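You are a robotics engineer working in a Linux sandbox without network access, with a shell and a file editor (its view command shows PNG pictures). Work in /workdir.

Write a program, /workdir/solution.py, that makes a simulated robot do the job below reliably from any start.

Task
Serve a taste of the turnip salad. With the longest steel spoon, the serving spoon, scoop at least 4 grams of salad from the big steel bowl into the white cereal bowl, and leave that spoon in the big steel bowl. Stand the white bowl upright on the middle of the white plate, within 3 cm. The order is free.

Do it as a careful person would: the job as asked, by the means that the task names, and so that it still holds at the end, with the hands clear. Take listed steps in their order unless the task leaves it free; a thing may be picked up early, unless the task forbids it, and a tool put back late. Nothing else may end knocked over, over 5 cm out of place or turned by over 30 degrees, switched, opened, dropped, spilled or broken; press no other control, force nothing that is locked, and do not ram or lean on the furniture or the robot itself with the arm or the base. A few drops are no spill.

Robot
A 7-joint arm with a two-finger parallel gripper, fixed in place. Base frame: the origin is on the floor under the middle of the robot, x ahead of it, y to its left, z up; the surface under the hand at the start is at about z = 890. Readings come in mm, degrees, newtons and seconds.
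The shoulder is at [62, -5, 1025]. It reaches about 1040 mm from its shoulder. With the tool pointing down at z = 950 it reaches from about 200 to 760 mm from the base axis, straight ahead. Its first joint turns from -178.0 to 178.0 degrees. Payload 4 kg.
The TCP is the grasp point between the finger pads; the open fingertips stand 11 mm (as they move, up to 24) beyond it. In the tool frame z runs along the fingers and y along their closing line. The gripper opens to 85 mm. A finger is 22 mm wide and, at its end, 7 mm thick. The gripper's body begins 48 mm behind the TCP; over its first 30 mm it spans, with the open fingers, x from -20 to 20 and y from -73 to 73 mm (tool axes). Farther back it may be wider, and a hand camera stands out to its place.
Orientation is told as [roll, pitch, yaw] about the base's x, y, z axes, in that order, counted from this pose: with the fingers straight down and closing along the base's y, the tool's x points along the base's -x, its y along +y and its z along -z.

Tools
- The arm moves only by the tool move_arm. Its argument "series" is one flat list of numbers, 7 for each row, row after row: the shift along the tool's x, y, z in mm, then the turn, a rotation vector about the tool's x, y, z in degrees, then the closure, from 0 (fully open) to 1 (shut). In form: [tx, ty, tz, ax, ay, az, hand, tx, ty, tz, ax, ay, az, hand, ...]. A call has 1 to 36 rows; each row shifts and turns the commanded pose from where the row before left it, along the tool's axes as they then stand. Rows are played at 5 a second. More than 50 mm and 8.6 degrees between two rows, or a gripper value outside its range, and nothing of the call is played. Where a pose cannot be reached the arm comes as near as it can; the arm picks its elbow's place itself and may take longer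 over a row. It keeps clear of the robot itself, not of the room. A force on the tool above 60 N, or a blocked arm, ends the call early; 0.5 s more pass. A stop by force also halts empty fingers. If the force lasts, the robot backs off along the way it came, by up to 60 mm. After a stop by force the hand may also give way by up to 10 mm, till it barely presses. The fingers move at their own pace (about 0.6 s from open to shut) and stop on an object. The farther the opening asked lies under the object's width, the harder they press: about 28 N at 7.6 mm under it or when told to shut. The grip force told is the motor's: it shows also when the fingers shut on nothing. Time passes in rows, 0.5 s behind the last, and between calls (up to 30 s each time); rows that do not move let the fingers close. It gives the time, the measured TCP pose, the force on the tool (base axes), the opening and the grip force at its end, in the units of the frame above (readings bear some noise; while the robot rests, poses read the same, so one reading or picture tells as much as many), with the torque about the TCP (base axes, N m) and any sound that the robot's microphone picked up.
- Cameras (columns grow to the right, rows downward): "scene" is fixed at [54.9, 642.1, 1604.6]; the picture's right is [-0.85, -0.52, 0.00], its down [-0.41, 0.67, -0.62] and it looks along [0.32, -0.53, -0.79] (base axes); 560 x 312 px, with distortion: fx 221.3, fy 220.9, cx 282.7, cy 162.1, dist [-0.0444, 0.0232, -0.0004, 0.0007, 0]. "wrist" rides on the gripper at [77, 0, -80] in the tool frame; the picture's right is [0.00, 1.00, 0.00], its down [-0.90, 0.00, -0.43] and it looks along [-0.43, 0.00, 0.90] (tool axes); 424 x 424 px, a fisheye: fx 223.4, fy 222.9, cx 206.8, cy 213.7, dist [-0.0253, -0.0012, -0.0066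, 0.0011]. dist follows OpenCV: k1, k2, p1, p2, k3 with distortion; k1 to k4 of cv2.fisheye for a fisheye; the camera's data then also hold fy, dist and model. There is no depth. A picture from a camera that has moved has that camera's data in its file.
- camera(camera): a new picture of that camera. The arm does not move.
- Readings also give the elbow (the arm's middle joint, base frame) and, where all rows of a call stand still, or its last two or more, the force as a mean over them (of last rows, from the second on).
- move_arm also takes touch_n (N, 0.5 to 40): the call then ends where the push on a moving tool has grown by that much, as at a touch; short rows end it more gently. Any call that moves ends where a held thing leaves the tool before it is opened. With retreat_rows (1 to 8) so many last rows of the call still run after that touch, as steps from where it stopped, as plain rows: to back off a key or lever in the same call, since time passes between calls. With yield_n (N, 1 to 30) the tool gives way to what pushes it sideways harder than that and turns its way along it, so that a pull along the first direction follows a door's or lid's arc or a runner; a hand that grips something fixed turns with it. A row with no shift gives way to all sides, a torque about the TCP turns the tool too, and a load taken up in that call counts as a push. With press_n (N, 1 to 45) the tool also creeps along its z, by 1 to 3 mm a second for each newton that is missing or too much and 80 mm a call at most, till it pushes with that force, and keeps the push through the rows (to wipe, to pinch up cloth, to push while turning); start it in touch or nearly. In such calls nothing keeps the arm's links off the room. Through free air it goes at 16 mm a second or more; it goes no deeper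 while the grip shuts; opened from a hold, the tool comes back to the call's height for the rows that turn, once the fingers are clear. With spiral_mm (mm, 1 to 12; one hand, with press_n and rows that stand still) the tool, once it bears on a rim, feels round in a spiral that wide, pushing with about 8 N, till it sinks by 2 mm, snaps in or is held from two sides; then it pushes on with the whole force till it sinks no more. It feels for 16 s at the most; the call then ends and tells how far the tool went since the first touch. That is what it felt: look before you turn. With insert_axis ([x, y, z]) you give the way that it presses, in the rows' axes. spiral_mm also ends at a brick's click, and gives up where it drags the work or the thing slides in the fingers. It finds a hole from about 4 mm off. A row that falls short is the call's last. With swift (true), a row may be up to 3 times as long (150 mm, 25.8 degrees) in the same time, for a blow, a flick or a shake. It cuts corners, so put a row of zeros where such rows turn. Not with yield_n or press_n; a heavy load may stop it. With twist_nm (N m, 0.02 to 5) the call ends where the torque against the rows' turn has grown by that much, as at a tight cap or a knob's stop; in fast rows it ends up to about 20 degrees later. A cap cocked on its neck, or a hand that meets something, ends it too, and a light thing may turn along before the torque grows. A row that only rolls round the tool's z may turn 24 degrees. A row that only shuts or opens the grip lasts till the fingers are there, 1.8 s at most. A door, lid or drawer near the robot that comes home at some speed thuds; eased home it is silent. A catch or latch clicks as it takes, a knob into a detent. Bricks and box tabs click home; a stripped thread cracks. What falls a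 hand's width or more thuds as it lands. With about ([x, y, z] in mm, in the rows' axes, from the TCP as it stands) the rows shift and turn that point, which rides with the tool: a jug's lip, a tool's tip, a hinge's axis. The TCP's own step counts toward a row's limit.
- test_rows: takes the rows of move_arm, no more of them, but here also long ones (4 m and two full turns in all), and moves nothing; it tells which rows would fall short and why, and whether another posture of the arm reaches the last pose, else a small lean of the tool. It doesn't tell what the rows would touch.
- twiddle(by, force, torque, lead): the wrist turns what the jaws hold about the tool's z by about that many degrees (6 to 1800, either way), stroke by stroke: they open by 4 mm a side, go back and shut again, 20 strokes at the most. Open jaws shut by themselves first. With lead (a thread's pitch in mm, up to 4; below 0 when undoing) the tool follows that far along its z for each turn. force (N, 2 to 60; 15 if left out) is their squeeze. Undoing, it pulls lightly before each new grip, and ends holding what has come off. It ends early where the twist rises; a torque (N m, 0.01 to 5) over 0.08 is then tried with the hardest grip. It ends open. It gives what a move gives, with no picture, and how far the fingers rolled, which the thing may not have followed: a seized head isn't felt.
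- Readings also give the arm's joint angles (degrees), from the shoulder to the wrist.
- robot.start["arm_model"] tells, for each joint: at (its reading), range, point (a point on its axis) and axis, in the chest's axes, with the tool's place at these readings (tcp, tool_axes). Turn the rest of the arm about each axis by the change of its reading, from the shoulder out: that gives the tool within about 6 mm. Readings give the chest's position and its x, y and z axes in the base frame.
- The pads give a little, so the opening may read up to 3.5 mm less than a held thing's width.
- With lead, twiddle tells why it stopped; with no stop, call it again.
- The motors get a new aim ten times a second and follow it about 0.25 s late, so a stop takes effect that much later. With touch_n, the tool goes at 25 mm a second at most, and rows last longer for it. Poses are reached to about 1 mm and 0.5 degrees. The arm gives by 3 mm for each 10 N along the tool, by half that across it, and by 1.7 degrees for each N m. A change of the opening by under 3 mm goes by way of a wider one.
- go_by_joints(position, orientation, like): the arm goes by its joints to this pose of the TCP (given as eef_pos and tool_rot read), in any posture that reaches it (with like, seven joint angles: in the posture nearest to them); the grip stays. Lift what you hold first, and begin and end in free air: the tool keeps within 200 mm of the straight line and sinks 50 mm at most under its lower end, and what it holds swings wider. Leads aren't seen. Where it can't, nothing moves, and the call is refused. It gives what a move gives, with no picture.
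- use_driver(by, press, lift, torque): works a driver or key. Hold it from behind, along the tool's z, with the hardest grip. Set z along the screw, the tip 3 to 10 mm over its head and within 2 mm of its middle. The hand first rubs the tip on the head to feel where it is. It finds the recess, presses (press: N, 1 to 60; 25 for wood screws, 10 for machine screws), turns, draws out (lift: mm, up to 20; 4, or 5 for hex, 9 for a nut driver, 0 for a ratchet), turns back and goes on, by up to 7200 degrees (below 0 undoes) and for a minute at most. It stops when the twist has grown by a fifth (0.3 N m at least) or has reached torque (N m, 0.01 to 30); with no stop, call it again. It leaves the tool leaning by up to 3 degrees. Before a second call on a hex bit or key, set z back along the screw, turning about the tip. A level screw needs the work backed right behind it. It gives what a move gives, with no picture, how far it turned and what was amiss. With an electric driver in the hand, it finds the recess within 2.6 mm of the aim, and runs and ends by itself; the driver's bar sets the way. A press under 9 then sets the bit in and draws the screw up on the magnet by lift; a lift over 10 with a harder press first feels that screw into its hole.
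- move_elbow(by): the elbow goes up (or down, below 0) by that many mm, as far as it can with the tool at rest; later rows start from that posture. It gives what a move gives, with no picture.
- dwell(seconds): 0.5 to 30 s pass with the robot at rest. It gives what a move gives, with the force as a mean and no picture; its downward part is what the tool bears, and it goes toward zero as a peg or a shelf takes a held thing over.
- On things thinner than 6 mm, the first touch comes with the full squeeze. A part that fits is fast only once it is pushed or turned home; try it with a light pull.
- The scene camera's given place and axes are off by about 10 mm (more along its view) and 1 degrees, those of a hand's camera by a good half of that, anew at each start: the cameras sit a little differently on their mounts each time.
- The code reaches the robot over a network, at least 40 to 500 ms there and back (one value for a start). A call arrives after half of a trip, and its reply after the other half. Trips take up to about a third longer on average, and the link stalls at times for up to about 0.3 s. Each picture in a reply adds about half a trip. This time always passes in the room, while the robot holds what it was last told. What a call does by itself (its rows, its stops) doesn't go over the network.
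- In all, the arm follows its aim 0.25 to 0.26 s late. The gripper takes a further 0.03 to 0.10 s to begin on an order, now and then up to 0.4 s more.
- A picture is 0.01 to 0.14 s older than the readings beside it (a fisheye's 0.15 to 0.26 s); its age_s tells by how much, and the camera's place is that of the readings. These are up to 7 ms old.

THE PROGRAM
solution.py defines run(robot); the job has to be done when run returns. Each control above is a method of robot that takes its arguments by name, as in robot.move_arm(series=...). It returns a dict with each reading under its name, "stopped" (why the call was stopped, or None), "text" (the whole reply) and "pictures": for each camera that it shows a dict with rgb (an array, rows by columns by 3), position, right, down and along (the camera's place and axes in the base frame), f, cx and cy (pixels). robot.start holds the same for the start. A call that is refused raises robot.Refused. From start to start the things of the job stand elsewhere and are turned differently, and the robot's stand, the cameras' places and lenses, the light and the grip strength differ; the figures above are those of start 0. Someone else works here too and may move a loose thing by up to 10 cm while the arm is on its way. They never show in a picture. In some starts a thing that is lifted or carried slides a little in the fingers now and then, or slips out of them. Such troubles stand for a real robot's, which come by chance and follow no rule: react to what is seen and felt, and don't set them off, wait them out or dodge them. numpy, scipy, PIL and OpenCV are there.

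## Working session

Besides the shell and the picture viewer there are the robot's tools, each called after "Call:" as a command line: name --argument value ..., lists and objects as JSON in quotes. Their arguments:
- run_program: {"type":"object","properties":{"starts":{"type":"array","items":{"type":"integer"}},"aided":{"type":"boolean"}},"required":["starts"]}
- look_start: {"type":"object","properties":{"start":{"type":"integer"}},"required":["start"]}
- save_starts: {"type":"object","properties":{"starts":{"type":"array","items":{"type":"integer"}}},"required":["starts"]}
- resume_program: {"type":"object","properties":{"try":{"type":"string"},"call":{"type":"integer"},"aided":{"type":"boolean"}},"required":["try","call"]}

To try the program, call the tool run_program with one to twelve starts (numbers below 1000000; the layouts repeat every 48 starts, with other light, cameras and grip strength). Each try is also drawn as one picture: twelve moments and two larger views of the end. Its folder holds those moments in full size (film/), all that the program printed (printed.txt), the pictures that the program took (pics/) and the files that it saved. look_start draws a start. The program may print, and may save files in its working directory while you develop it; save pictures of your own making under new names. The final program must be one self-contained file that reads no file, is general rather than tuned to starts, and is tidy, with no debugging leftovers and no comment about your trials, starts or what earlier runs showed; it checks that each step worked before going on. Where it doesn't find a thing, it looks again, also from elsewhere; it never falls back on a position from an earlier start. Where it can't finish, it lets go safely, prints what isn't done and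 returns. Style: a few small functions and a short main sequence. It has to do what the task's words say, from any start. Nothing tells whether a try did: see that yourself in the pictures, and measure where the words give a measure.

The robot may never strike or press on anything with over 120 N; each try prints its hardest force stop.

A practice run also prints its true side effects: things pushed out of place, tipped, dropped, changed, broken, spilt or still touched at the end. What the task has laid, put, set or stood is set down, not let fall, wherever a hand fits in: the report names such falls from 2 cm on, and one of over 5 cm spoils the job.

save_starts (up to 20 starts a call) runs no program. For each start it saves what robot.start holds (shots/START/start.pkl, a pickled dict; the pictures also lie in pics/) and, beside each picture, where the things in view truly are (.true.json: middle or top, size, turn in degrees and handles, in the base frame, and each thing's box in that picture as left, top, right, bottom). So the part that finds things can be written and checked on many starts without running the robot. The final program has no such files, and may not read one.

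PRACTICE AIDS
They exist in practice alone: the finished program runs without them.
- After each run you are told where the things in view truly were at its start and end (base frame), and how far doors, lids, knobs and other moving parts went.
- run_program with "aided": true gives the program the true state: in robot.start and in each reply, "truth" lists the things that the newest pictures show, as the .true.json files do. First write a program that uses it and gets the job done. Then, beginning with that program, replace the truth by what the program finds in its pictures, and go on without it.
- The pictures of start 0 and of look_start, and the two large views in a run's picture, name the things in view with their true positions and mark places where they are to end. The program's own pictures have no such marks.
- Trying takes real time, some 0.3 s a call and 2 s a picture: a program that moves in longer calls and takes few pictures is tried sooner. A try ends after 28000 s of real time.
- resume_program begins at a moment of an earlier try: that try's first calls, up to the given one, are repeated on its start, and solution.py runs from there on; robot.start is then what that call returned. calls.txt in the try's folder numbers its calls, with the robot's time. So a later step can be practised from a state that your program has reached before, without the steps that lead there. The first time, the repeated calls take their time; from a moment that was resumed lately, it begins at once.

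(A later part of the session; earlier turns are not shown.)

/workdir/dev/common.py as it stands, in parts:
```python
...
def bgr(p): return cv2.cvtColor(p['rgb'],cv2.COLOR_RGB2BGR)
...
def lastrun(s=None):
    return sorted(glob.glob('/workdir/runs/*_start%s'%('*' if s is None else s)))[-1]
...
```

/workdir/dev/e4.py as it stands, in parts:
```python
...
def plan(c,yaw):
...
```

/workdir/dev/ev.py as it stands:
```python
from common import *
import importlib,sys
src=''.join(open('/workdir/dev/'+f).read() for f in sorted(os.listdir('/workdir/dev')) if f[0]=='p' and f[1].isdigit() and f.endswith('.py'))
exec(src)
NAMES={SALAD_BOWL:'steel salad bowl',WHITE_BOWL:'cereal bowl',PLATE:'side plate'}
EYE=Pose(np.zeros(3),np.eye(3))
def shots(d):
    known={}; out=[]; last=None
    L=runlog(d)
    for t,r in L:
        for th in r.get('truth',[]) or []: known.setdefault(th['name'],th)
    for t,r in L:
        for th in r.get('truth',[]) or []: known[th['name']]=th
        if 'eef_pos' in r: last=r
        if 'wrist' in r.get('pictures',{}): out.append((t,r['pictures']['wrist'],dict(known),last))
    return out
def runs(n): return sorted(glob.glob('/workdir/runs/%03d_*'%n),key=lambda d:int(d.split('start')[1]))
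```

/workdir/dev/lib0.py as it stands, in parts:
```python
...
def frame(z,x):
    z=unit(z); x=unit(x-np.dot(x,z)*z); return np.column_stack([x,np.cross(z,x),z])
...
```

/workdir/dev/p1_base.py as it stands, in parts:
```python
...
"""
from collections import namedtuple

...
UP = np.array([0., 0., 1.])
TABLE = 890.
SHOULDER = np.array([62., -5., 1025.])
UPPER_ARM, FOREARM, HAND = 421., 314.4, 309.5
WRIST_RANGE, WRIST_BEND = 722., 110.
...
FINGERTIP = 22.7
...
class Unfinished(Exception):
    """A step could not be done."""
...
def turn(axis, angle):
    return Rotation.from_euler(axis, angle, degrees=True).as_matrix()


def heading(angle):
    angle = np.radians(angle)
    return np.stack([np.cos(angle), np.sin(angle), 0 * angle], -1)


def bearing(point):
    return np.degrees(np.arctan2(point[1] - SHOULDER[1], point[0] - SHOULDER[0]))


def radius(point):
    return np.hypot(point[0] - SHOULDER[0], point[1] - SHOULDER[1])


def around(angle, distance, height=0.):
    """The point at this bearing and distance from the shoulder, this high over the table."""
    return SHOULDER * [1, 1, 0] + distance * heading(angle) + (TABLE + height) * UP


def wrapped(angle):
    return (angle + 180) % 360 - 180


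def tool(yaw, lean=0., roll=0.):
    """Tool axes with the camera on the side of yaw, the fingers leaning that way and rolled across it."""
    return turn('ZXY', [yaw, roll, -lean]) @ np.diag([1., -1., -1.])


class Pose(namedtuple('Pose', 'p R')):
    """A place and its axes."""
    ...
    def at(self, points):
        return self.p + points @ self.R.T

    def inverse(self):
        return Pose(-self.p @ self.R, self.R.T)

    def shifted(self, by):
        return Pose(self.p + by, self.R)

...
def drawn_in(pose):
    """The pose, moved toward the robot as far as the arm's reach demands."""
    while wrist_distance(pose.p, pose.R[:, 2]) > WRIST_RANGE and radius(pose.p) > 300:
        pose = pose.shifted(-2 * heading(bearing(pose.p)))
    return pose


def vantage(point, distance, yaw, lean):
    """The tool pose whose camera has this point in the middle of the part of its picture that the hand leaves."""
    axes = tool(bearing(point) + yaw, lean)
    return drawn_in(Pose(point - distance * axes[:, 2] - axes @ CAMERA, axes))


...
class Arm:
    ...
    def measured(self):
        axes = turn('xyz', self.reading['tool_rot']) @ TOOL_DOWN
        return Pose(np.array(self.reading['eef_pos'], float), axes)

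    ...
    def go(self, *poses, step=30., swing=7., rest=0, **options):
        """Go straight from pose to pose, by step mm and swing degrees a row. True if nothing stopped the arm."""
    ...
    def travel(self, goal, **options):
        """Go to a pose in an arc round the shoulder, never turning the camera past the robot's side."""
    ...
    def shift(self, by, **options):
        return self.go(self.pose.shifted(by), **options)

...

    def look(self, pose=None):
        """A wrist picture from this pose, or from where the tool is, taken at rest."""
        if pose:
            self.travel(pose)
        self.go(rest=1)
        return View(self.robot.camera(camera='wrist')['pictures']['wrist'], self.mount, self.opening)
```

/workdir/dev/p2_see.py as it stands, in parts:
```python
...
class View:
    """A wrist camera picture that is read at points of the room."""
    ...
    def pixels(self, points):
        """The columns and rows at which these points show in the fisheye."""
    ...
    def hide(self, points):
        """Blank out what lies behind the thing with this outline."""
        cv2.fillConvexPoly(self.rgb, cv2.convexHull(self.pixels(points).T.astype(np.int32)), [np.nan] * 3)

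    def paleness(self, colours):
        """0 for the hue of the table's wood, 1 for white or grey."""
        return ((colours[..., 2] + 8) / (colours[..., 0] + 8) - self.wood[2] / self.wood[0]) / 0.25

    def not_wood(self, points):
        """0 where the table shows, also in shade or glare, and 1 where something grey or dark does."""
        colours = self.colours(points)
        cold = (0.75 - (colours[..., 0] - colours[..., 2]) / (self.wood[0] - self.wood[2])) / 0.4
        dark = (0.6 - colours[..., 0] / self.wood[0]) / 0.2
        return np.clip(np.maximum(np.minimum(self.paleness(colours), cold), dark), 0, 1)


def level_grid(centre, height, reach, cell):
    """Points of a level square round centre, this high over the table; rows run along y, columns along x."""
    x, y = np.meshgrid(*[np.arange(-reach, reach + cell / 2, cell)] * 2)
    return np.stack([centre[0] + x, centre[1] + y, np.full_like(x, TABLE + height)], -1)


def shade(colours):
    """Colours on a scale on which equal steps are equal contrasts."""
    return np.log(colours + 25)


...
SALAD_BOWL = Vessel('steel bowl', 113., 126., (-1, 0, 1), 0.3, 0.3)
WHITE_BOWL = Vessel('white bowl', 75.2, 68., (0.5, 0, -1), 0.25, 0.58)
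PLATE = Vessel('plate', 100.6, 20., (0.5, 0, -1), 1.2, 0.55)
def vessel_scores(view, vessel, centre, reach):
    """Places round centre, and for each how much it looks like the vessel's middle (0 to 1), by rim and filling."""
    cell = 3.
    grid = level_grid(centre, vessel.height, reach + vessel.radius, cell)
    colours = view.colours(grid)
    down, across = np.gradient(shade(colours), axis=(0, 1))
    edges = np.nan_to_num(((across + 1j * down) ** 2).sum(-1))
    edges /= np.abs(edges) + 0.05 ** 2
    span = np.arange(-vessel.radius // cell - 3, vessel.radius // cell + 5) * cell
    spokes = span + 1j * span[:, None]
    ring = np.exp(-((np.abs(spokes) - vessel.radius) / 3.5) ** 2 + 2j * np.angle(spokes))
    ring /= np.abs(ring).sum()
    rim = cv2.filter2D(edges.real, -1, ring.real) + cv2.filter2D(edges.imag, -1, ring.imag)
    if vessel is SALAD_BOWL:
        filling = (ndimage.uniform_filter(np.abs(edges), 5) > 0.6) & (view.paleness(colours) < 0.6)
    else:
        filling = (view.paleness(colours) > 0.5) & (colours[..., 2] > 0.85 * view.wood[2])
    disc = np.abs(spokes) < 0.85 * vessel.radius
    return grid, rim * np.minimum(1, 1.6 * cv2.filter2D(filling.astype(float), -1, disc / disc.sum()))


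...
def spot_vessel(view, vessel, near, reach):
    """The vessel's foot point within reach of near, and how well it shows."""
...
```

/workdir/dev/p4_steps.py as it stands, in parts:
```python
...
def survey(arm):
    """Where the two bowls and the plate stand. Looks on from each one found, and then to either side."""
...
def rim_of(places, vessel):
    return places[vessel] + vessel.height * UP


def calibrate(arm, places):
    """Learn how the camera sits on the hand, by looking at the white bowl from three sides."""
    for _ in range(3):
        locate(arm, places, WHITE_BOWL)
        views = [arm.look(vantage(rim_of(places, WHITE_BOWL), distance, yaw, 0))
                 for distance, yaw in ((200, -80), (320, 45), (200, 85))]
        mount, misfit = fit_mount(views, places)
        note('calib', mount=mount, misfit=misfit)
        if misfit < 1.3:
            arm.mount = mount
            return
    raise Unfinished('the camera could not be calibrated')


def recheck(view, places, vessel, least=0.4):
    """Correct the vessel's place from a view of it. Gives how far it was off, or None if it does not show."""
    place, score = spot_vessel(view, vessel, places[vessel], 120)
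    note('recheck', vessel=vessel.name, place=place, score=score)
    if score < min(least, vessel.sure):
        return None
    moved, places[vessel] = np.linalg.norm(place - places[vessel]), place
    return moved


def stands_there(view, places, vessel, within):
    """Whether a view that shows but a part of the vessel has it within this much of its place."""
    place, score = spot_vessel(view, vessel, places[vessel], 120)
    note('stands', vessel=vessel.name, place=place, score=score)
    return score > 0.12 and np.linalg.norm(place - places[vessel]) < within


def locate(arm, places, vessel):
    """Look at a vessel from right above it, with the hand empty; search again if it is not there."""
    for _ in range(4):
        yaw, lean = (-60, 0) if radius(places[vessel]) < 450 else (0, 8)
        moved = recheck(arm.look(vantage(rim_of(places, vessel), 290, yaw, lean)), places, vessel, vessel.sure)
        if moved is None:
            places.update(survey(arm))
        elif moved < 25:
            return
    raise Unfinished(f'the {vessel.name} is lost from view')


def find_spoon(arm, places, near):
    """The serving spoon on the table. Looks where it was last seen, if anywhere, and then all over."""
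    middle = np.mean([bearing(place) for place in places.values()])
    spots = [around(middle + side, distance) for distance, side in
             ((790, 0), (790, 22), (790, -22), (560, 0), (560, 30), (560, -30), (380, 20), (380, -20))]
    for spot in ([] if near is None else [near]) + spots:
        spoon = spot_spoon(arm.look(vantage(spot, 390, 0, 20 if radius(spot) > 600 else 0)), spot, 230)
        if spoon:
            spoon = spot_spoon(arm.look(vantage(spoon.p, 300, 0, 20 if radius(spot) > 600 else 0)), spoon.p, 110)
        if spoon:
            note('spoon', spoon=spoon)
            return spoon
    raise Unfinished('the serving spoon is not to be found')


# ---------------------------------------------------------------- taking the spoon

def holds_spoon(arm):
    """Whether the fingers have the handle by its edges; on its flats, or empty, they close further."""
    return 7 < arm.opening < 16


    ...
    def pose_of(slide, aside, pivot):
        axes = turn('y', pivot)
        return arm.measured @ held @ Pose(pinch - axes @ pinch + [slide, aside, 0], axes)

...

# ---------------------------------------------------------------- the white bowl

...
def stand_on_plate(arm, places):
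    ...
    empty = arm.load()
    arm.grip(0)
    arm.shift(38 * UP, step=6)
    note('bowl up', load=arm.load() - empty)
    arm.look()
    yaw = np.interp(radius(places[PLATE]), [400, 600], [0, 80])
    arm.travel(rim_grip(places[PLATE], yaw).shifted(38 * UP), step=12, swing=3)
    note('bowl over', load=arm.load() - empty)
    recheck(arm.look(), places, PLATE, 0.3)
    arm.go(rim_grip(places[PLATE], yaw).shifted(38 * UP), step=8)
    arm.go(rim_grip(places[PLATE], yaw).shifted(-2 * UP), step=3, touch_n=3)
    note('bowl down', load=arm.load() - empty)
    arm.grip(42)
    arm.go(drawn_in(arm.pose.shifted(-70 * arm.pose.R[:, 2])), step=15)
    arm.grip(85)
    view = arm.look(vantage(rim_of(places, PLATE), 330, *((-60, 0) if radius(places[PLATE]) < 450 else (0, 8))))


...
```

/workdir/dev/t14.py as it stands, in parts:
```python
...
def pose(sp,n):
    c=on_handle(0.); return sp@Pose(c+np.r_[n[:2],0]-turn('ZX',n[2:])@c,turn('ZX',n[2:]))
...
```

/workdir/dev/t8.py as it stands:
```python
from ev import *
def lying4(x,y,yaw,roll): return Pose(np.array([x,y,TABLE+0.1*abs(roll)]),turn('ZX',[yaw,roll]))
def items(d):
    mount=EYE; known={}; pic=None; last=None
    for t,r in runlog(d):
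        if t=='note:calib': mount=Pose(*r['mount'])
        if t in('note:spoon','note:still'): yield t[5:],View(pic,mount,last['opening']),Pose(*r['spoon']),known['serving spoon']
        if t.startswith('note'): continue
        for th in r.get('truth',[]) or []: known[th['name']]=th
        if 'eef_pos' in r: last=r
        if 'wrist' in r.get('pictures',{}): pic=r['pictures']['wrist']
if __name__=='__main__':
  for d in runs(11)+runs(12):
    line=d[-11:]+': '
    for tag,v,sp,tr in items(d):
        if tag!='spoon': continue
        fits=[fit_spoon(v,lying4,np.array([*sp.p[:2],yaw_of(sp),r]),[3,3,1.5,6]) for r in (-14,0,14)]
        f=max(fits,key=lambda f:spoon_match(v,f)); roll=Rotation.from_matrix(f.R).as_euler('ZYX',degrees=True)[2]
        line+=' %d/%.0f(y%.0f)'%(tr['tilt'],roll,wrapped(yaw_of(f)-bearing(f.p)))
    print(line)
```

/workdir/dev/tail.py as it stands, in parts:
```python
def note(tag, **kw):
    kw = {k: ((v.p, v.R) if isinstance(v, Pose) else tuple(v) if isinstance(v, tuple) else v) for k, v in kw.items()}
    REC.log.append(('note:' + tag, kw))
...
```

View /workdir/dev/out/a.png

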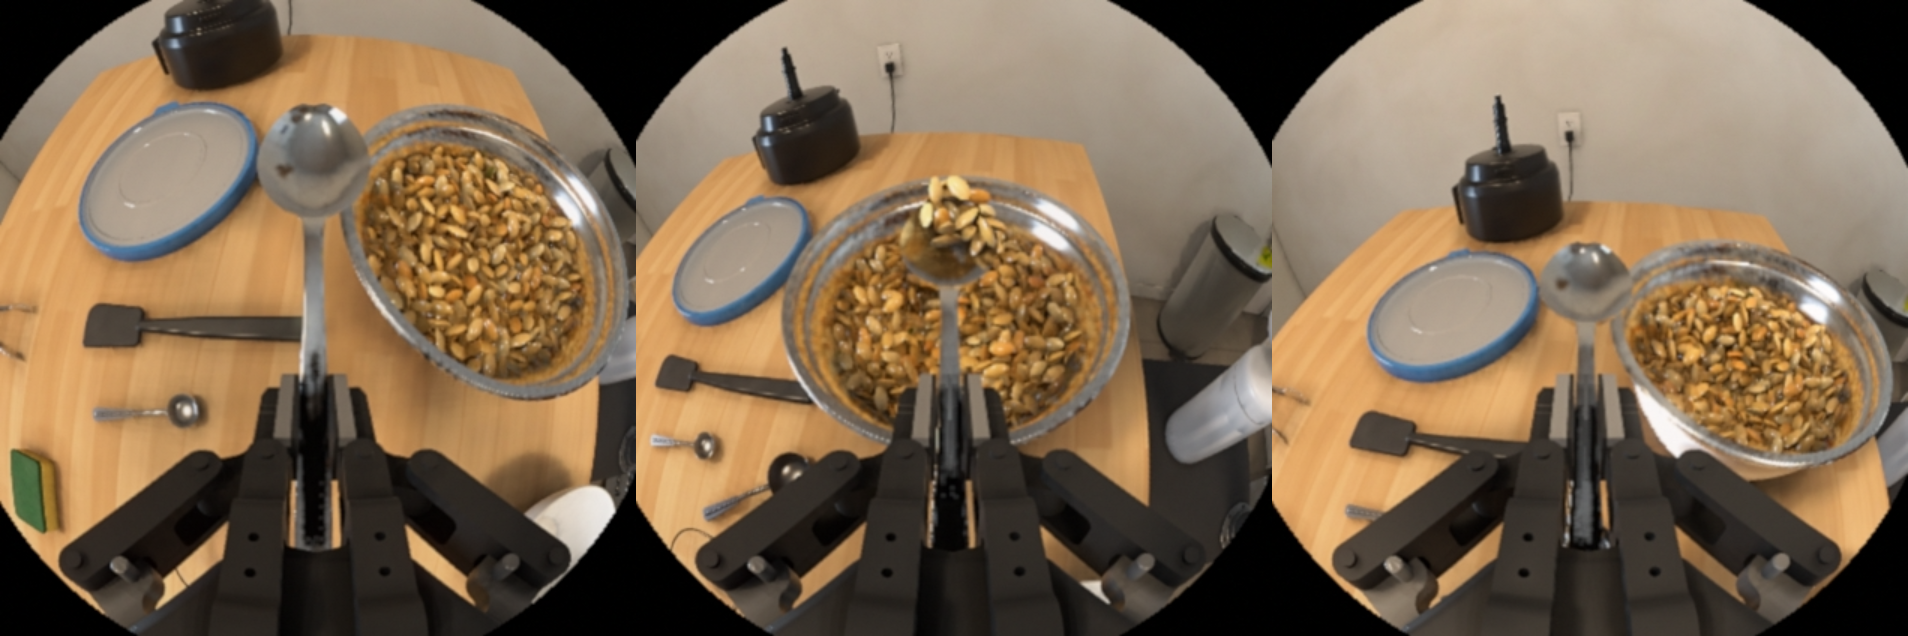

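```bash
cd /workdir/dev; cp p3_spoon.py old_p3.txt; cp p4_steps.py old_p4.txt; cat > p3_spoon.py <<'E'


# ---------------------------------------------------------------- the spoon
# The spoon's own frame lies on the table under its middle, with x toward the head and z up.

HEAD = np.array([93.5, 0., 18.])
TIP = np.array([133., 0., 21.])


def on_handle(x):
    """The point on the handle's back, this far along the spoon."""
    return np.stack([x, 0 * x, np.interp(x, [-90, -65, -35, 15, 35], [3, 6.5, 12, 19.5, 21.5])], -1)


@cache
def head_outline(margin):
    x, y, _ = heading(np.linspace(-145, 145, 40)).T
    return HEAD + np.column_stack([(38.3 + margin) * x, (28 + margin - 2.6 * x) * y, 3.2 * x])


@cache
def spoon_outline(margin):
    """Points round the spoon, margin outside its edge."""
    along = np.linspace(-124, 44, 22)
    half = np.outer(np.interp(along, [-75, -35, 15], [8, 6.2, 4.4]) + margin, [0, 1, 0])
    end = on_handle(-124.5) + (8 + margin) * heading(np.linspace(120, 240, 7))
    return np.vstack([on_handle(along) + half, on_handle(along) - half, end, head_outline(margin)])


def lying(x, y, yaw):
    """The spoon on the table."""
    return Pose(np.array([x, y, TABLE]), turn('z', yaw))


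def resting(bowl, x, y, yaw):
    """The spoon with its head on the salad at x, y, and its handle on the rim of the steel bowl."""
    head = np.array([x, y, TABLE + 72])
    ahead, aside, _ = (head - bowl) @ turn('z', yaw)
    to_rim = ahead + np.sqrt(max(116 ** 2 - aside ** 2, 0))
    return pitched(head, HEAD, yaw, np.degrees(np.arctan2(SALAD_BOWL.height - 72, to_rim)) + 5)


def pitched(place, point, yaw, pitch):
    """The spoon with this point of it at the place, its head down by pitch."""
    axes = turn('ZY', [yaw, pitch])
    return Pose(place - axes @ point, axes)


def yaw_of(pose):
    return np.degrees(np.arctan2(pose.R[1, 0], pose.R[0, 0]))


def outline_score(view, spoon, band=1.5):
    """How much the picture's edges run along the spoon's outline: about 0.7 on the spoon and 0 by chance."""
    edge, outward = spoon_outline(0), spoon_outline(band) - spoon_outline(0)
    steps = np.array([outward, np.cross(outward, UP)])
    shades = shade(view.colours(spoon.at(np.array([edge + steps, edge - steps]))))
    across, along = ((shades[0] - shades[1]) ** 2).sum(-1)
    return np.nansum((across - along) / (across + along + 0.03)) / max(np.isfinite(across + along).sum(), 36)


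def fit_spoon(view, pose_of, *ranges):
    """The pose whose outline fits best, of those that pose_of makes from numbers in and near these ranges."""
    numbers = np.array(max(product(*ranges), key=lambda guess: outline_score(view, pose_of(*guess), 3.5)), float)
    for band in (3.5, 1.5):
        simplex = numbers + band / 2 * np.eye(len(numbers) + 1, len(numbers), -1)
        numbers = optimize.minimize(lambda guess: -outline_score(view, pose_of(*guess), band), numbers,
                                    method='Nelder-Mead', options={'initial_simplex': simplex, 'xatol': 0.2}).x
    return pose_of(*numbers)


def span(middle, reach, step):
    return middle + np.arange(-reach, reach + step / 2, step)


def refit(view, spoon):
    """The spoon lying on the table very near this pose."""
    return fit_spoon(view, lying, span(spoon.p[0], 4, 4), span(spoon.p[1], 4, 4), span(yaw_of(spoon), 2, 2))


def shows_spoon(view, spoon):
    """Whether the outline, as far as it is in view, parts steel from bare table nearly all round."""
    inside, outside = (view.not_wood(spoon.at(spoon_outline(margin))) for margin in (-3, 4.5))
    return np.sum((inside - outside > 0.3) & (outside < 0.5)) > 0.7 * max(np.isfinite(inside + outside).sum(), 30)


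def spot_spoon(view, near, reach):
    """The serving spoon lying on the table within reach of near, or None."""
    cell, half = 3., 52
    grid = level_grid(near, 12, reach + 140, cell)
    marks = np.nan_to_num(view.not_wood(grid), nan=0.3)
    guesses = []
    for yaw in range(0, 360, 5):
        pattern = np.zeros((2 * half + 1, 2 * half + 1))
        for margin, weight in ((-3.5, 1), (9, -1)):
            x, y, _ = np.round(spoon_outline(margin) @ turn('z', yaw).T / cell).astype(int).T
            np.add.at(pattern, (y + half, x + half), weight)
        scores = cv2.filter2D(marks, -1, pattern)
        guesses.append((scores.max(), *grid.reshape(-1, 3)[scores.argmax(), :2], yaw))
    fits = [refit(view, lying(*guess[1:])) for guess in sorted(guesses, reverse=True)[:5]]
    shiny = [fit for fit in fits if shows_spoon(view, fit)
             and np.std(np.nan_to_num(shade(view.colours(fit.at(head_outline(-12)))[:, 2]), nan=5)) > 0.08]
    return max(shiny, key=lambda fit: outline_score(view, fit), default=None)


def spoon_roll(view, spoon):
    """How far the spoon lies rolled to its side, from the skew of its head in a close view along it."""
    def rolled(numbers):
        axes = turn('x', numbers[2])
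        return spoon @ Pose(HEAD - axes @ HEAD + [*numbers[:2], 0], axes)

    def misfits(numbers, edge):
        outline = view.pixels(rolled(numbers).at(head_outline(0)))
        along, off = np.gradient(outline, axis=1), edge - outline
        return (off[0] * along[1] - off[1] * along[0]) / np.hypot(*along)

    best = np.zeros(3)
    for band in (9, 5, 3):
        spokes = rolled(best).at(np.stack([head_outline(margin) for margin in span(0, band, 0.25)], 1))
        colours = view.colours(spokes)
        wood_beyond = np.clip(1 - np.roll(view.paleness(colours), -6, axis=1), 0.05, 1)
        sharpness = np.nan_to_num(np.linalg.norm(np.gradient(shade(colours), axis=1), axis=-1) * wood_beyond)
        edge = view.pixels(spokes[np.arange(len(spokes)), sharpness.argmax(axis=1)])
        best = optimize.least_squares(misfits, best, loss='cauchy', f_scale=0.7, args=(edge,)).x
    return np.clip(1.15 * best[2], -16, 16) if abs(best[2]) > 5 else 0.


def clearance_map(view, spoon):
    """A function that tells how far points of the table are from any other thing, edge or hidden part."""
    cell = 2.
    grid = level_grid(spoon.p, 25, 300, cell)
    green = np.nan_to_num(shade(view.colours(grid))[..., 1])
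    glass_rims = np.abs(green - ndimage.median_filter(green, 7)) > 0.04
    taken = glass_rims | ~(view.not_wood(grid) < 0.7)
    rays = grid - view.pose.p
    x, y, _ = np.moveaxis(spoon.inverse().at(grid + rays * 13 / -rays[..., 2:]), -1, 0)
    taken &= ~((np.abs(x) < 150) & (np.abs(y) < 24) | (np.hypot(x - HEAD[0], y) < 56))
    labels, _ = ndimage.label(taken, np.ones((3, 3)))
    taken &= np.bincount(labels.ravel())[labels] > 9
    distances = cell * ndimage.distance_transform_edt(~taken)
    return lambda points: ndimage.map_coordinates(distances, (points - grid[0, 0]).T[1::-1] / cell, order=0)


# ---------------------------------------------------------------- ways to hold the spoon
# The flat handle is held by its edges. It rolls over between the fingers unless they are square to it, so skew
# grips only slide the spoon over the table. A square grip is behind the balance: a slip then merely tips the head.

PINCH, NECK = -10., 25.
ASTRIDE = 26.
# side: 0 with the camera toward the head, 180 toward the handle's end.
Grip = namedtuple('Grip', 'along side lean roll')
SKEW_GRIPS = tuple(Grip(NECK, side, lean, roll)
                   for side in (0, 180) for lean in range(0, 51, 10) for roll in range(-35, 36, 5))


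def square_grips(roll):
    """The grips that are square to a spoon with this roll, the best first."""
    return tuple(Grip(PINCH, side, lean, -roll if side else roll) for lean in (30, 35, 40, 45, 20, 50, 10, 55)
                 for side in (0, 180) if lean <= 45 or not side)


def grip_pose(grip):
    """The tool in the spoon's frame, astride the handle, the lowest fingertip on the table."""
    axes, pinch = tool(*grip[1:]), on_handle(grip.along)
    lowest = 11 * abs(axes[2, 0]) + (ASTRIDE / 2 + 7) * abs(axes[2, 1])
    return Pose(pinch + ((pinch[2] - lowest) / -axes[2, 2] - FINGERTIP) * axes[:, 2], axes)


@cache
def wrist_points(grips):
    return np.array([grip_pose(grip).at(-HAND * UP) for grip in grips])


def spare_reach(spoon, grips):
    """By how much each grip is within the arm's reach, with room to rise, and within the last joint's range."""
    turned = wrapped(yaw_of(spoon) - bearing(spoon.p) + np.array([grip.side for grip in grips]))
    spare = WRIST_RANGE - np.linalg.norm(spoon.at(wrist_points(grips)) + 45 * UP - SHOULDER, axis=1)
    return np.where(np.abs(turned) < 125, spare, -1000)


def plan_slide(spoon, clearance):
    """The best way to slide the spoon to where a square grip reaches it: the grip for that, and the place."""
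    here, effort = spare_reach(spoon, SKEW_GRIPS), np.array([abs(grip.roll) + 0.1 * grip.lean for grip in SKEW_GRIPS])
    start, plans = np.array([*spoon.p[:2], yaw_of(spoon)]), []
    for move in np.array([*product(span(0, 120, 30), span(0, 120, 30), span(0, 60, 10))]):
        way = [lying(*start + part * move) for part in (0.25, 0.5, 0.75, 1)]
        room = min(clearance(pose.at(spoon_outline(0))).min() for pose in way)
        efforts = np.where(np.minimum(here, spare_reach(way[-1], SKEW_GRIPS)) > 0, effort, np.inf)
        if room > 10 and np.isfinite(efforts.min()) and move.any():
            gain = min(spare_reach(way[-1], square_grips(0)).max(), 50) + 0.7 * min(room, 30)
            cost = efforts.min() + np.linalg.norm(move * [0.05, 0.05, 0.1]) - gain
            plans.append((cost, SKEW_GRIPS[efforts.argmin()], way[-1]))
    if not plans:
        raise Unfinished('the spoon lies out of reach')
    return min(plans, key=lambda plan: plan[0])[1:]
E
sed -i 's/^from collections import namedtuple/from collections import namedtuple\nfrom functools import cache\nfrom itertools import product/' p1_base.py
python - <<'E'
s=open('/workdir/dev/old_p4.txt').read()
a=s.index('def recheck('); b=s.index('# ---------------------------------------------------------------- the white bowl')
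s=s[:a]+'''def stands_there(view, places, vessel, within):
    """Whether a view that shows but a part of the vessel has it within this much of its place."""
    place, score = spot_vessel(view, vessel, places[vessel], 120)
    note('stands', vessel=vessel.name, place=place, score=score)
    return score > 0.12 and np.linalg.norm(place - places[vessel]) < within


def locate(arm, places, vessel):
    """Correct a vessel's place by a look from right above it, and give that view; search if it is not there."""
    for _ in range(4):
        yaw, lean = (-60, 0) if radius(places[vessel]) < 450 else (0, 8)
        view = arm.look(vantage(rim_of(places, vessel), 290, yaw, lean))
        before, (places[vessel], score) = places[vessel], spot_vessel(view, vessel, places[vessel], 120)
        note('locate', vessel=vessel.name, place=places[vessel], score=score)
        if score < vessel.sure:
            places.update(survey(arm))
        elif np.linalg.norm(places[vessel] - before) < 25:
            return view
    raise Unfinished(f'the {vessel.name} is lost from view')


def find_spoon(arm, places, near):
    """The serving spoon on the table. Looks where it was last seen, if anywhere, and then all over."""
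    middle = np.mean([bearing(place) for place in places.values()])
    spots = [around(middle + side, distance) for distance, side in
             ((790, 0), (790, 22), (790, -22), (560, 0), (560, 30), (560, -30), (380, 20), (380, -20))]
    for spot in ([] if near is None else [near]) + spots:
        spoon = spot_spoon(arm.look(vantage(spot, 390, 0, 20 if radius(spot) > 600 else 0)), spot, 230)
        if spoon:
            spoon = spot_spoon(arm.look(vantage(spoon.p, 300, 0, 20 if radius(spot) > 600 else 0)), spoon.p, 110)
        if spoon:
            note('spoon', spoon=spoon)
            return spoon
    raise Unfinished('the serving spoon is not to be found')


# ---------------------------------------------------------------- taking the spoon

def holds_spoon(arm):
    """Whether the fingers have the handle by its edges; on its flats, or empty, they close further."""
    return 6.5 < arm.opening < 16


def let_go(arm, opening):
    """Open the fingers this far, draw them clear and open them fully."""
    arm.grip(opening)
    arm.go(drawn_in(arm.pose.shifted(-35 * arm.pose.R[:, 2] + 45 * UP)), step=20)
    arm.grip(85)


def still_there(arm, spoon, within):
    """The spoon's pose from a close look, or None if it is not within this much of where it was."""
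    view = arm.look()
    seen = refit(view, spoon)
    off = np.linalg.norm(seen.at(on_handle(0.)) - spoon.at(on_handle(0.)))
    note('still', spoon=seen, off=off, score=outline_score(view, seen), shows=shows_spoon(view, seen))
    return seen if off < within and outline_score(view, seen) > 0.35 else None


def pinch_spoon(arm, spoon, grip):
    """Go down astride the handle until a finger feels the table, and grip. Gives the spoon's pose, or None."""
    astride = grip_pose(grip)
    arm.travel(drawn_in((spoon @ astride).shifted(75 * UP)))
    arm.grip(ASTRIDE)
    arm.go((spoon @ astride).shifted(32 * UP))
    spoon = still_there(arm, spoon, 12)
    if spoon:
        arm.go((spoon @ astride).shifted(26 * UP))
        arm.go((spoon @ astride).shifted(-7 * UP), step=2.5, touch_n=3)
        on_table = arm.measured.p[2] < (spoon @ astride).p[2] + 5
        arm.shift(2 * UP)
        spoon = still_there(arm, spoon, 7) if on_table else None
    if spoon:
        arm.shift(spoon.R[:, 1] * (((spoon @ astride).p - arm.measured.p) @ spoon.R[:, 1]))
        arm.grip(0)
        note('gripped')
    return spoon


def slide_spoon(arm, spoon):
    """Slide the spoon over the table toward where a square grip reaches it. Gives where to look for it."""
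    view = arm.look(vantage(around(bearing(spoon.p), radius(spoon.p) - 70), 400, 0, 18))
    grip, place = plan_slide(spoon, clearance_map(view, spoon))
    note('plan', grip=grip, place=place)
    seen = pinch_spoon(arm, spoon, grip)
    if seen and arm.opening > 1.5:
        arm.shift(3 * UP)
        arm.go(place @ seen.inverse() @ arm.pose, step=5, swing=2, touch_n=6)
        arm.shift(-2 * UP)
        note('slid')
    let_go(arm, ASTRIDE)
    return place.p


def look_for_roll(arm, spoon):
    """The spoon's roll, seen along it from the end that is nearer to the robot."""
    head = spoon.at(HEAD)
    roll = spoon_roll(arm.look(vantage(head, 215, (yaw_of(spoon) - bearing(head) + 90) % 180 - 90, 35)), spoon)
    note('roll', spoon=spoon, roll=roll)
    return roll


def lift_spoon(arm, spoon, grip):
    """Pick the spoon off the table. Gives its pose in the tool's frame, or None with the hand clear."""
    spoon = pinch_spoon(arm, spoon, grip)
    if spoon and holds_spoon(arm):
        gripped, roll = arm.pose, -grip.roll if grip.side else grip.roll
        axes, pinch = turn('x', roll), on_handle(PINCH)
        held = arm.measured.inverse() @ spoon @ Pose(pinch - axes @ pinch, axes)
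        arm.shift(12 * UP, step=4, rest=1)
        if holds_spoon(arm):
            arm.go(*[drawn_in(gripped.shifted(height * UP)) for height in (70, 130, 190)], step=18)
        note('up')
        if holds_spoon(arm):
            return held
        if arm.opening > 1.5:
            put_back(arm, gripped)
    let_go(arm, ASTRIDE)
    return None


def put_back(arm, gripped):
    """Lay a spoon that has rolled over in the fingers back where it was gripped."""
    arm.travel(drawn_in(gripped.shifted(max(arm.pose.p[2] - gripped.p[2], 12) * UP)), step=18, swing=4)
    arm.go(gripped.shifted(12 * UP), step=5, touch_n=4)
    arm.go(gripped.shifted(2 * UP), step=3, touch_n=3)


def fetch_spoon(arm, places):
    """Bring the spoon from the table into the steel bowl. Gives the pose in which it rests there."""
    near = None
    for _ in range(12):
        spoon = find_spoon(arm, places, near)
        near = spoon.p
        grips = square_grips(look_for_roll(arm, spoon) if spare_reach(spoon, square_grips(0)).max() > -25 else 0)
        grip = next((grip for grip, spare in zip(grips, spare_reach(spoon, grips)) if spare > 0), None)
        if grip is None:
            near = slide_spoon(arm, spoon)
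            continue
        note('grip', grip=grip)
        held = lift_spoon(arm, spoon, grip)
        if held:
            return lay_in_bowl(arm, places, held)
    raise Unfinished('the serving spoon could not be gripped')


# ---------------------------------------------------------------- serving

# Paths of the spoon's tip: how far ahead of a bowl's middle, how high over the table, and the pitch, head down.
SCOOP = [(-25, 100, 55), (-5, 52, 52), (38, 46, 38), (72, 60, 26), (77, 100, 12), (60, 135, 0), (45, 205, -8)]
CARRY = (40, 205, -8)
POUR = [(42, 125, -4), (25, 60, 30), (8, 42, 62), (0, 45, 85)]
LAY = [(72, 190, 15), (72, 110, 22), (72, 45, 22)]


def spoon_over(place, ahead, height, pitch):
    """The spoon with its tip at this point of a path at a bowl, its handle to the robot's left."""
    yaw = bearing(place) - 90
    return pitched(place + ahead * heading(yaw) + height * UP, TIP, yaw, pitch)


def along_path(held, place, path):
    return [spoon_over(place, *point) @ held.inverse() for point in path]


def regauge(arm, view, held):
    """The spoon's pose in the tool's frame after it may have slid and tipped between the fingers."""
    if not holds_spoon(arm):
        raise Slipped
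    pinch, before = on_handle(PINCH), arm.measured @ held

    def slipped(slide, aside, tip):
        axes = turn('y', tip)
        return before @ Pose(pinch + axes @ ([slide, aside, 0] - pinch), axes)

    spoon = fit_spoon(view, slipped, span(0, 10, 5), [0], span(12, 24, 2))
    score = outline_score(view, spoon)
    note('regauge', spoon=spoon, score=score, was=before)
    spoon = spoon if score > 0.3 else before
    view.hide(spoon.at(head_outline(5)))
    return arm.measured.inverse() @ spoon


def lay_in_bowl(arm, places, held):
    """Lay the spoon into the steel bowl, its head on the salad and its handle on the rim. Gives its pose there."""
    for _ in range(4):
        yaw = -90 if held.R[0, 0] > 0 else 90
        view = arm.look(vantage(rim_of(places, SALAD_BOWL), 265, yaw, 15), step=20, swing=5)
        held = regauge(arm, view, held)
        if not stands_there(view, places, SALAD_BOWL, 20):
            places[SALAD_BOWL] = spot_vessel(view, SALAD_BOWL, places[SALAD_BOWL], 120)[0]
            continue
        above, low, under = along_path(held, places[SALAD_BOWL], LAY)
        arm.go(above, step=20, swing=5)
        if arm.go(low, step=5, touch_n=3):
            arm.go(under, step=2.5, touch_n=2.5)
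            spoon = arm.measured @ held
            note('laid', spoon=spoon, tip=spoon.at(TIP)[2] - TABLE)
            let_go(arm, 36)
            return spoon
        arm.go(above)
    raise Unfinished('the spoon could not be laid into the steel bowl')


def spoon_in_bowl(arm, places, laid):
    """The pose of the spoon in the steel bowl, near where it was laid, or None."""
    view = arm.look(vantage(laid.p, 240, yaw_of(laid) - bearing(laid.p), 5))
    x, y, _ = laid.at(HEAD)
    spoon = fit_spoon(view, partial(resting, places[SALAD_BOWL]), span(x, 20, 5), span(y, 20, 5), span(yaw_of(laid), 9, 1.5))
    note('resting', spoon=spoon, score=outline_score(view, spoon))
    return spoon if outline_score(view, spoon) > 0.3 else None


def take_from_bowl(arm, spoon):
    """Grip the resting spoon deep in the fingers. Gives its pose in the tool's frame."""
    axes = tool(0, 30)
    deep = spoon @ Pose(on_handle(PINCH) - 3 * axes[:, 2], axes)
    arm.go(deep.shifted(-50 * deep.R[:, 2]))
    arm.grip(40)
    arm.go(deep, step=5, touch_n=4)
    arm.grip(0)
    note('regripped')
    if not holds_spoon(arm):
        raise Slipped
    return arm.measured.inverse() @ spoon


def scoop(arm, places, held):
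    entry, *path = along_path(held, places[SALAD_BOWL], SCOOP)
    arm.go(entry, step=15, swing=5)
    arm.go(*path, step=8, swing=3)
    note('scooped')


def pour(arm, places, held):
    """Carry the spoonful to the white bowl and tip it in. Gives the spoon's pose in the tool's frame."""
    for _ in range(4):
        for point in (CARRY, POUR[0]):
            view = arm.look(*along_path(held, places[WHITE_BOWL], [point]), step=18, swing=4)
            held = regauge(arm, view, held)
            if not stands_there(view, places, WHITE_BOWL, 12):
                places[WHITE_BOWL] = spot_vessel(view, WHITE_BOWL, places[WHITE_BOWL], 120)[0]
                break
        else:
            path = along_path(held, places[WHITE_BOWL], POUR + [CARRY])
            arm.go(*path[:-1], step=12, swing=5, rest=4)
            note('poured')
            arm.go(*path[-2::-1], path[-1], step=20, swing=7)
            return held
    raise Unfinished('the white bowl is lost from view')


def salad_area(arm, places):
    """How many square millimetres of the white bowl's inside the salad covers."""
    view = locate(arm, places, WHITE_BOWL)
    grid = level_grid(places[WHITE_BOWL], 12, 50, 1.)
    inside = np.linalg.norm(grid - places[WHITE_BOWL], axis=-1) < 50
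    area = np.sum(inside & (view.paleness(view.colours(grid)) < 0.35))
    note('area', area=area)
    return area


ENOUGH = 2000


def serve(arm, places):
    locate(arm, places, SALAD_BOWL)
    laid = fetch_spoon(arm, places)
    for _ in range(5):
        spoon = spoon_in_bowl(arm, places, laid)
        held = take_from_bowl(arm, spoon or laid)
        scoop(arm, places, held)
        laid = lay_in_bowl(arm, places, pour(arm, places, held))
        if salad_area(arm, places) > ENOUGH:
            break
    spoon_in_bowl(arm, places, laid)


'''+s[b:]
s=s.replace("    recheck(arm.look(), places, PLATE, 0.3)\n","    stands_there(arm.look(), places, PLATE, 10)\n")
s=s.replace('''        mount, misfit = fit_mount''','''        mount, misfit = fit_mount''')
open('/workdir/dev/p4_steps.py','w').write(s)
s=open('/workdir/dev/p1_base.py').read()
s=s.replace("from functools import cache","from functools import cache, partial")
s=s.replace('''    def look(self, pose=None):''','''    def look(self, pose=None, **pace):''').replace("            self.travel(pose)\n","            self.travel(pose, **pace)\n")
open('/workdir/dev/p1_base.py','w').write(s)
E
cat > t15.py <<'E'
from t8 import *
import time
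for d in runs(11)+runs(12):
    line=d[-11:]+': '; t0=time.time()
    for tag,v,sp,tr in items(d):
        T=lying(*tr['centre'][:2],tr['yaw'])
        f=spot_spoon(v,T.p,110) if tag=='spoon' else refit(v,sp)
        if f is None: line+=' NONE'; continue
        e=T.inverse().at(f.at(on_handle(0.)))
        line+=' %s%d[%.0f %.0f %.0f|%.2f%s]'%(tag[1],tr['tilt'],e[0],e[1],wrapped(yaw_of(f)-tr['yaw']),outline_score(v,f),'' if shows_spoon(v,f) else '!')
    print(line,round(time.time()-t0))
E
python t15.py
```

```text
/011_start1:  p0[2 -0 1|0.65] t0[4 0 1|0.77] t0[1 -1 -0|0.81] p17[3 0 -2|0.57] t17[-3 -2 -3|0.74] t17[-3 -1 -2|0.73] p0[0 0 -1|0.67] t10[-166 61 36|0.00!] p10[-1 1 0|0.59] t10[1 7 -4|0.62] t10[2 5 -4|0.59] p14[-1 1 1|0.66] t14[1 6 -3|0.73] t14[2 7 -4|0.72] 2
011_start55:  p0[1 -1 0|0.75] t0[30 -1 -0|0.72] p0[2 -0 0|0.68] t0[-1 -2 -1|0.81] t0[1 -3 -1|0.83] p3[2 0 -1|0.66] t3[0 -3 1|0.63] t3[2 -7 4|0.59] 1
011_start57:  p0[3 0 -0|0.69] t0[2 3 -1|0.62] t0[1 -4 3|0.66] 1
/012_start1:  p0[2 -0 1|0.66] t0[2 1 1|0.65] t0[-2 1 -0|0.65] p17[1 -0 -1|0.58] t17[-2 0 -2|0.65] t17[-4 1 -2|0.66] p10[-1 0 1|0.62] t10[-2 3 2|0.62] t10[-3 1 1|0.64] p14[-1 1 1|0.57] t14[-3 -0 1|0.69] t14[-3 3 2|0.70] p14[2 -1 2|0.54] t14[-5 -2 0|0.64] t14[-4 1 2|0.65] 3
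/012_start2:  p0[2 -0 0|0.67] t0[-2 -1 -0|0.59] t0[-2 -2 -1|0.63] p17[-3 0 1|0.48] t17[-1 -5 3|0.67] t17[-2 -4 3|0.62] 1
012_start11:  p0[1 -1 0|0.69] t0[0 0 0|0.74] t0[2 1 1|0.78] p17[1 -0 -1|0.68] t17[-1 -0 -2|0.67] t17[-2 -0 -2|0.75] p17[0 -1 -1|0.59] t17[0 -1 1|0.58!] t17[-0 -7 5|0.75!] p17[0 -1 -1|0.59] t17[-2 -2 2|0.67!] t17[-2 -5 4|0.72] p0[0 -1 0|0.72] t0[0 -1 1|0.79] t0[1 -2 -0|0.82] p14[0 0 2|0.51] t14[-1 -4 0|0.71] t14[-1 2 4|0.62] p14[2 -0 2|0.52] t14[-0 0 2|0.71] t14[-1 -2 2|0.62] p17[0 -2 -2|0.63] t17[-1 -2 -2|0.74] t17[-1 -1 -2|0.74] p17[1 -0 -1|0.67] t17[-8 -1 -5|0.75] t17[1 -5 4|0.67] p17[0 -1 -1|0.68] t17[-9 -2 -4|0.72] t17[-7 -1 -5|0.65] 5
012_start25:  0
012_start37:  p0[-0 -1 1|0.69] t0[-1 -2 -0|0.66] t0[-0 -2 0|0.70] p0[1 -0 0|0.68] t0[1 0 -0|0.72] t0[0 1 -0|0.72] 1
012_start57:  p0[3 0 0|0.71] t0[18 -42 -8|0.08!] p0[2 1 -0|0.67] t0[1 1 0|0.71] t0[1 2 -1|0.74] 1
```

```bash
cd /workdir/dev; python - <<'E'
s=open('p4_steps.py').read()
a=s.index('def still_there('); b=s.index('def slide_spoon(')
s=s[:a]+'''def still_there(arm, spoon):
    view = arm.look()
    seen = refit(view, spoon)
    note('still', spoon=seen, off=np.linalg.norm(seen.p - spoon.p), score=outline_score(view, seen))
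    return np.linalg.norm(seen.p - spoon.p) < 15 and outline_score(view, seen) > 0.4


def pinch_spoon(arm, spoon, grip):
    """Go down astride the handle until a finger feels the table, and grip. False if the spoon is not there."""
    astride = spoon @ grip_pose(grip)
    arm.travel(drawn_in(astride.shifted(75 * UP)))
    arm.grip(ASTRIDE)
    arm.go(astride.shifted(28 * UP))
    if not still_there(arm, spoon):
        return False
    arm.go(astride.shifted(-7 * UP), step=2.5, touch_n=3)
    on_table = arm.measured.p[2] < astride.p[2] + 5
    arm.shift(2 * UP)
    if not (on_table and still_there(arm, spoon)):
        return False
    arm.grip(0)
    note('gripped')
    return True


'''+s[b:]
s=s.replace('''    seen = pinch_spoon(arm, spoon, grip)
    if seen and arm.opening > 1.5:''','''    if pinch_spoon(arm, spoon, grip) and arm.opening > 1.5:''').replace("place @ seen.inverse() @ arm.pose","place @ spoon.inverse() @ arm.pose")
s=s.replace('''    spoon = pinch_spoon(arm, spoon, grip)
    if spoon and holds_spoon(arm):''','''    if pinch_spoon(arm, spoon, grip) and holds_spoon(arm):''')
open('p4_steps.py','w').write(s)
E
python - <<'E'
from ev import *
S=shots(lastrun(25)); ims=[]
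for t,p,k,l in S[:9]:
    v=View(p,EYE,l['opening']); print(t[:22],[ '%.2f'%spot_vessel(v,x,np.array(k[NAMES[x]]['centre']),40)[1] for x in NAMES],v.wood.round())
    ims.append(bgr(p))
cv2.imwrite('out/a.png',grid(ims[5:9],4))
E
```

```text
start ['0.05', '0.67', '0.54'] [130. 105.  81.]
survey/look ['0.09', '0.74', '0.77'] [210. 167. 110.]
survey/look ['0.00', '0.54', '0.70'] [129. 103.  71.]
survey/look ['0.49', '0.66', '0.84'] [204. 159. 104.]
survey/look ['0.56', '0.33', '0.63'] [193. 151.  99.]
calibrate/locate/look ['0.23', '0.66', '0.77'] [190. 156. 102.]
calibrate/look ['0.02', '0.51', '0.44'] [189. 148.  98.]
calibrate/look ['0.43', '0.70', '0.16'] [182. 144.  94.]
calibrate/look ['0.06', '0.51', '0.07'] [189. 149.  98.]
```

View /workdir/dev/out/a.png

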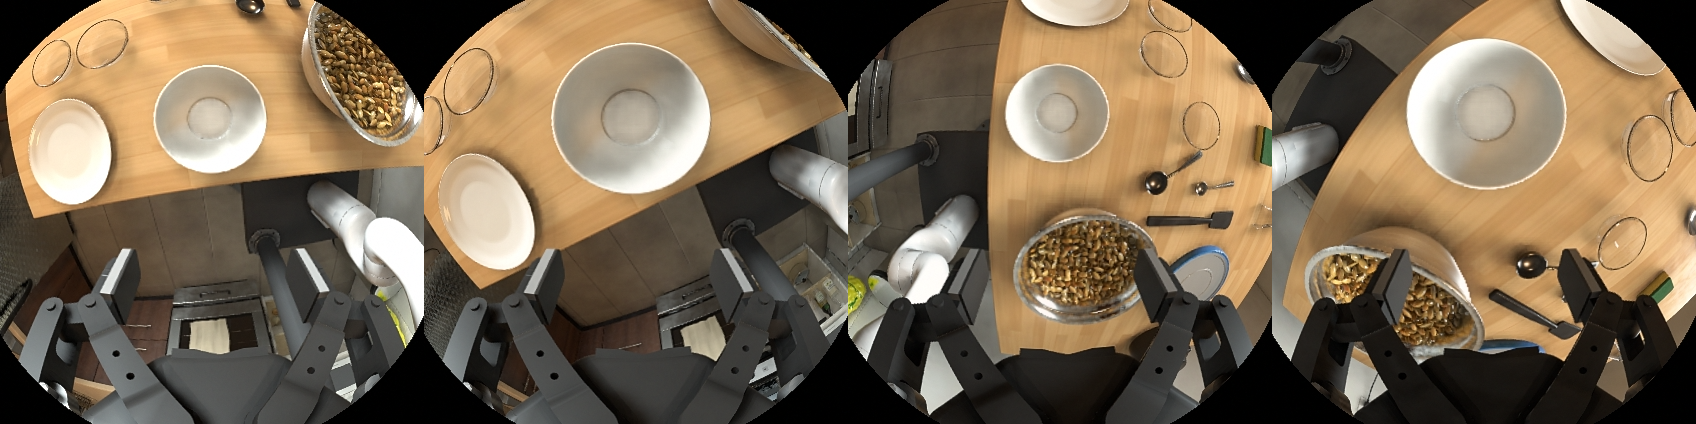

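```bash
cd /workdir/dev; sed -i 's/    down, across = np.gradient(shade(colours), axis=(0, 1))/    down, across = np.gradient(ndimage.gaussian_filter(shade(colours), (BLUR, BLUR, 0), truncate=2), axis=(0, 1))/' p2_see.py; cat > t16.py <<'E'
import ev
from ev import *
D=[]
for d in runs(10)+runs(12):
    for t,p,k,l in shots(d):
        if t.split('/')[0] in('survey','calibrate') and all(n in k for n in NAMES.values()): D.append((d[-2:],t,View(p,EYE,l['opening']),k))
for B in (0,.6,.9):
    ev.BLUR=B
    for x in NAMES:
        T=[];F=[];C=[]
        for s,t,v,k in D:
            c=np.array(k[NAMES[x]]['centre']); g,sc=vessel_scores(v,x,v.pose.p,420); dist=np.linalg.norm(g[...,:2]-c[:2],axis=-1)
            F.append(sc[dist>45].max())
            ring=v.colours(np.r_[c[:2],TABLE+x.height]+(x.radius+8)*heading(np.arange(0,360,10.)))
            if np.isfinite(ring).all() and np.linalg.norm(v.pose.p[:2]-c[:2])<(150 if x is not PLATE else 300): T.append(sc[dist<25].max())
        print(B,x.name,len(T),'true',np.round(np.percentile(T,[0,5,25,50]),2),'false',np.round(np.percentile(F,[50,95,100]),2))
E
time python t16.py
```

```text
Traceback (most recent call last):
  File "/workdir/dev/t16.py", line 16, in <module>
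    print(B,x.name,len(T),'true',np.round(np.percentile(T,[0,5,25,50]),2),'false',np.round(np.percentile(F,[50,95,100]),2))
                                          ~~~~~~~~~~~~~^^^^^^^^^^^^^^^
IndexError: index -1 is out of bounds for axis 0 with size 0

real	0m5.482s
user	0m5.015s
sys	0m0.594s
```

```bash
cd /workdir/dev; sed -i "s/if t.split('\/')\[0\] in('survey','calibrate') and/if t!='start' and l['opening']>80 and not any(w in t for w in ('spoon','serve')) and/" t16.py; sed -i 's/(150 if x is not PLATE else 300)/(200 if x is not PLATE else 300)/; s/^for B in/print(len(D))\nfor B in/; s/np.percentile(T,/np.percentile(T or [0],/' t16.py; time python t16.py
```

```text
123
0 steel bowl 0 true [0. 0. 0. 0.] false [0.1  0.25 0.32]
0 white bowl 47 true [0.52 0.52 0.68 0.77] false [0.38 0.51 0.54]
0 plate 34 true [0.63 0.69 0.77 0.83] false [0.35 0.45 0.47]
0.6 steel bowl 0 true [0. 0. 0. 0.] false [0.1  0.25 0.34]
0.6 white bowl 47 true [0.65 0.66 0.75 0.81] false [0.38 0.53 0.58]
0.6 plate 34 true [0.63 0.71 0.79 0.85] false [0.36 0.45 0.5 ]
0.9 steel bowl 0 true [0. 0. 0. 0.] false [0.1  0.23 0.35]
0.9 white bowl 47 true [0.64 0.71 0.76 0.8 ] false [0.38 0.54 0.59]
0.9 plate 34 true [0.62 0.71 0.8  0.85] false [0.37 0.44 0.58]
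real	1m40.981s
user	1m26.719s
sys	0m2.275s
```

```bash
cd /workdir/dev; sed -i 's/(BLUR, BLUR, 0)/(0.6, 0.6, 0)/' p2_see.py; cat > t17.py <<'E'
from ev import *
ims=[]
for d in runs(10)+runs(12):
    for t,p,k,l in shots(d):
        if t!='start' and l['opening']>80 and not any(w in t for w in ('spoon','serve')) and all(n in k for n in NAMES.values()):
            v=View(p,EYE,l['opening']); x=SALAD_BOWL
            c=np.array(k[NAMES[x]]['centre']); g,sc=vessel_scores(v,x,v.pose.p,420); dist=np.linalg.norm(g[...,:2]-c[:2],axis=-1)
            f=np.where(dist>45,sc,0)
            if f.max()>.22:
                P=g.reshape(-1,3)[f.argmax()]; im=bgr(p)
                for u in v.pixels(P+113*heading(np.arange(0,360,10.))).T: cv2.circle(im,tuple(int(a) for a in u),1,(0,255,0),-1)
                cv2.putText(im,'%s %.2f/%.2f'%(d[-2:],f.max(),sc[dist<25].max(initial=0)),(5,20),0,.7,(0,0,255),2); ims.append(cv2.resize(im,None,fx=.7,fy=.7))
cv2.imwrite('out/a.png',grid(ims[:12],6))
E
python t17.py
```

```text
(no output)
```

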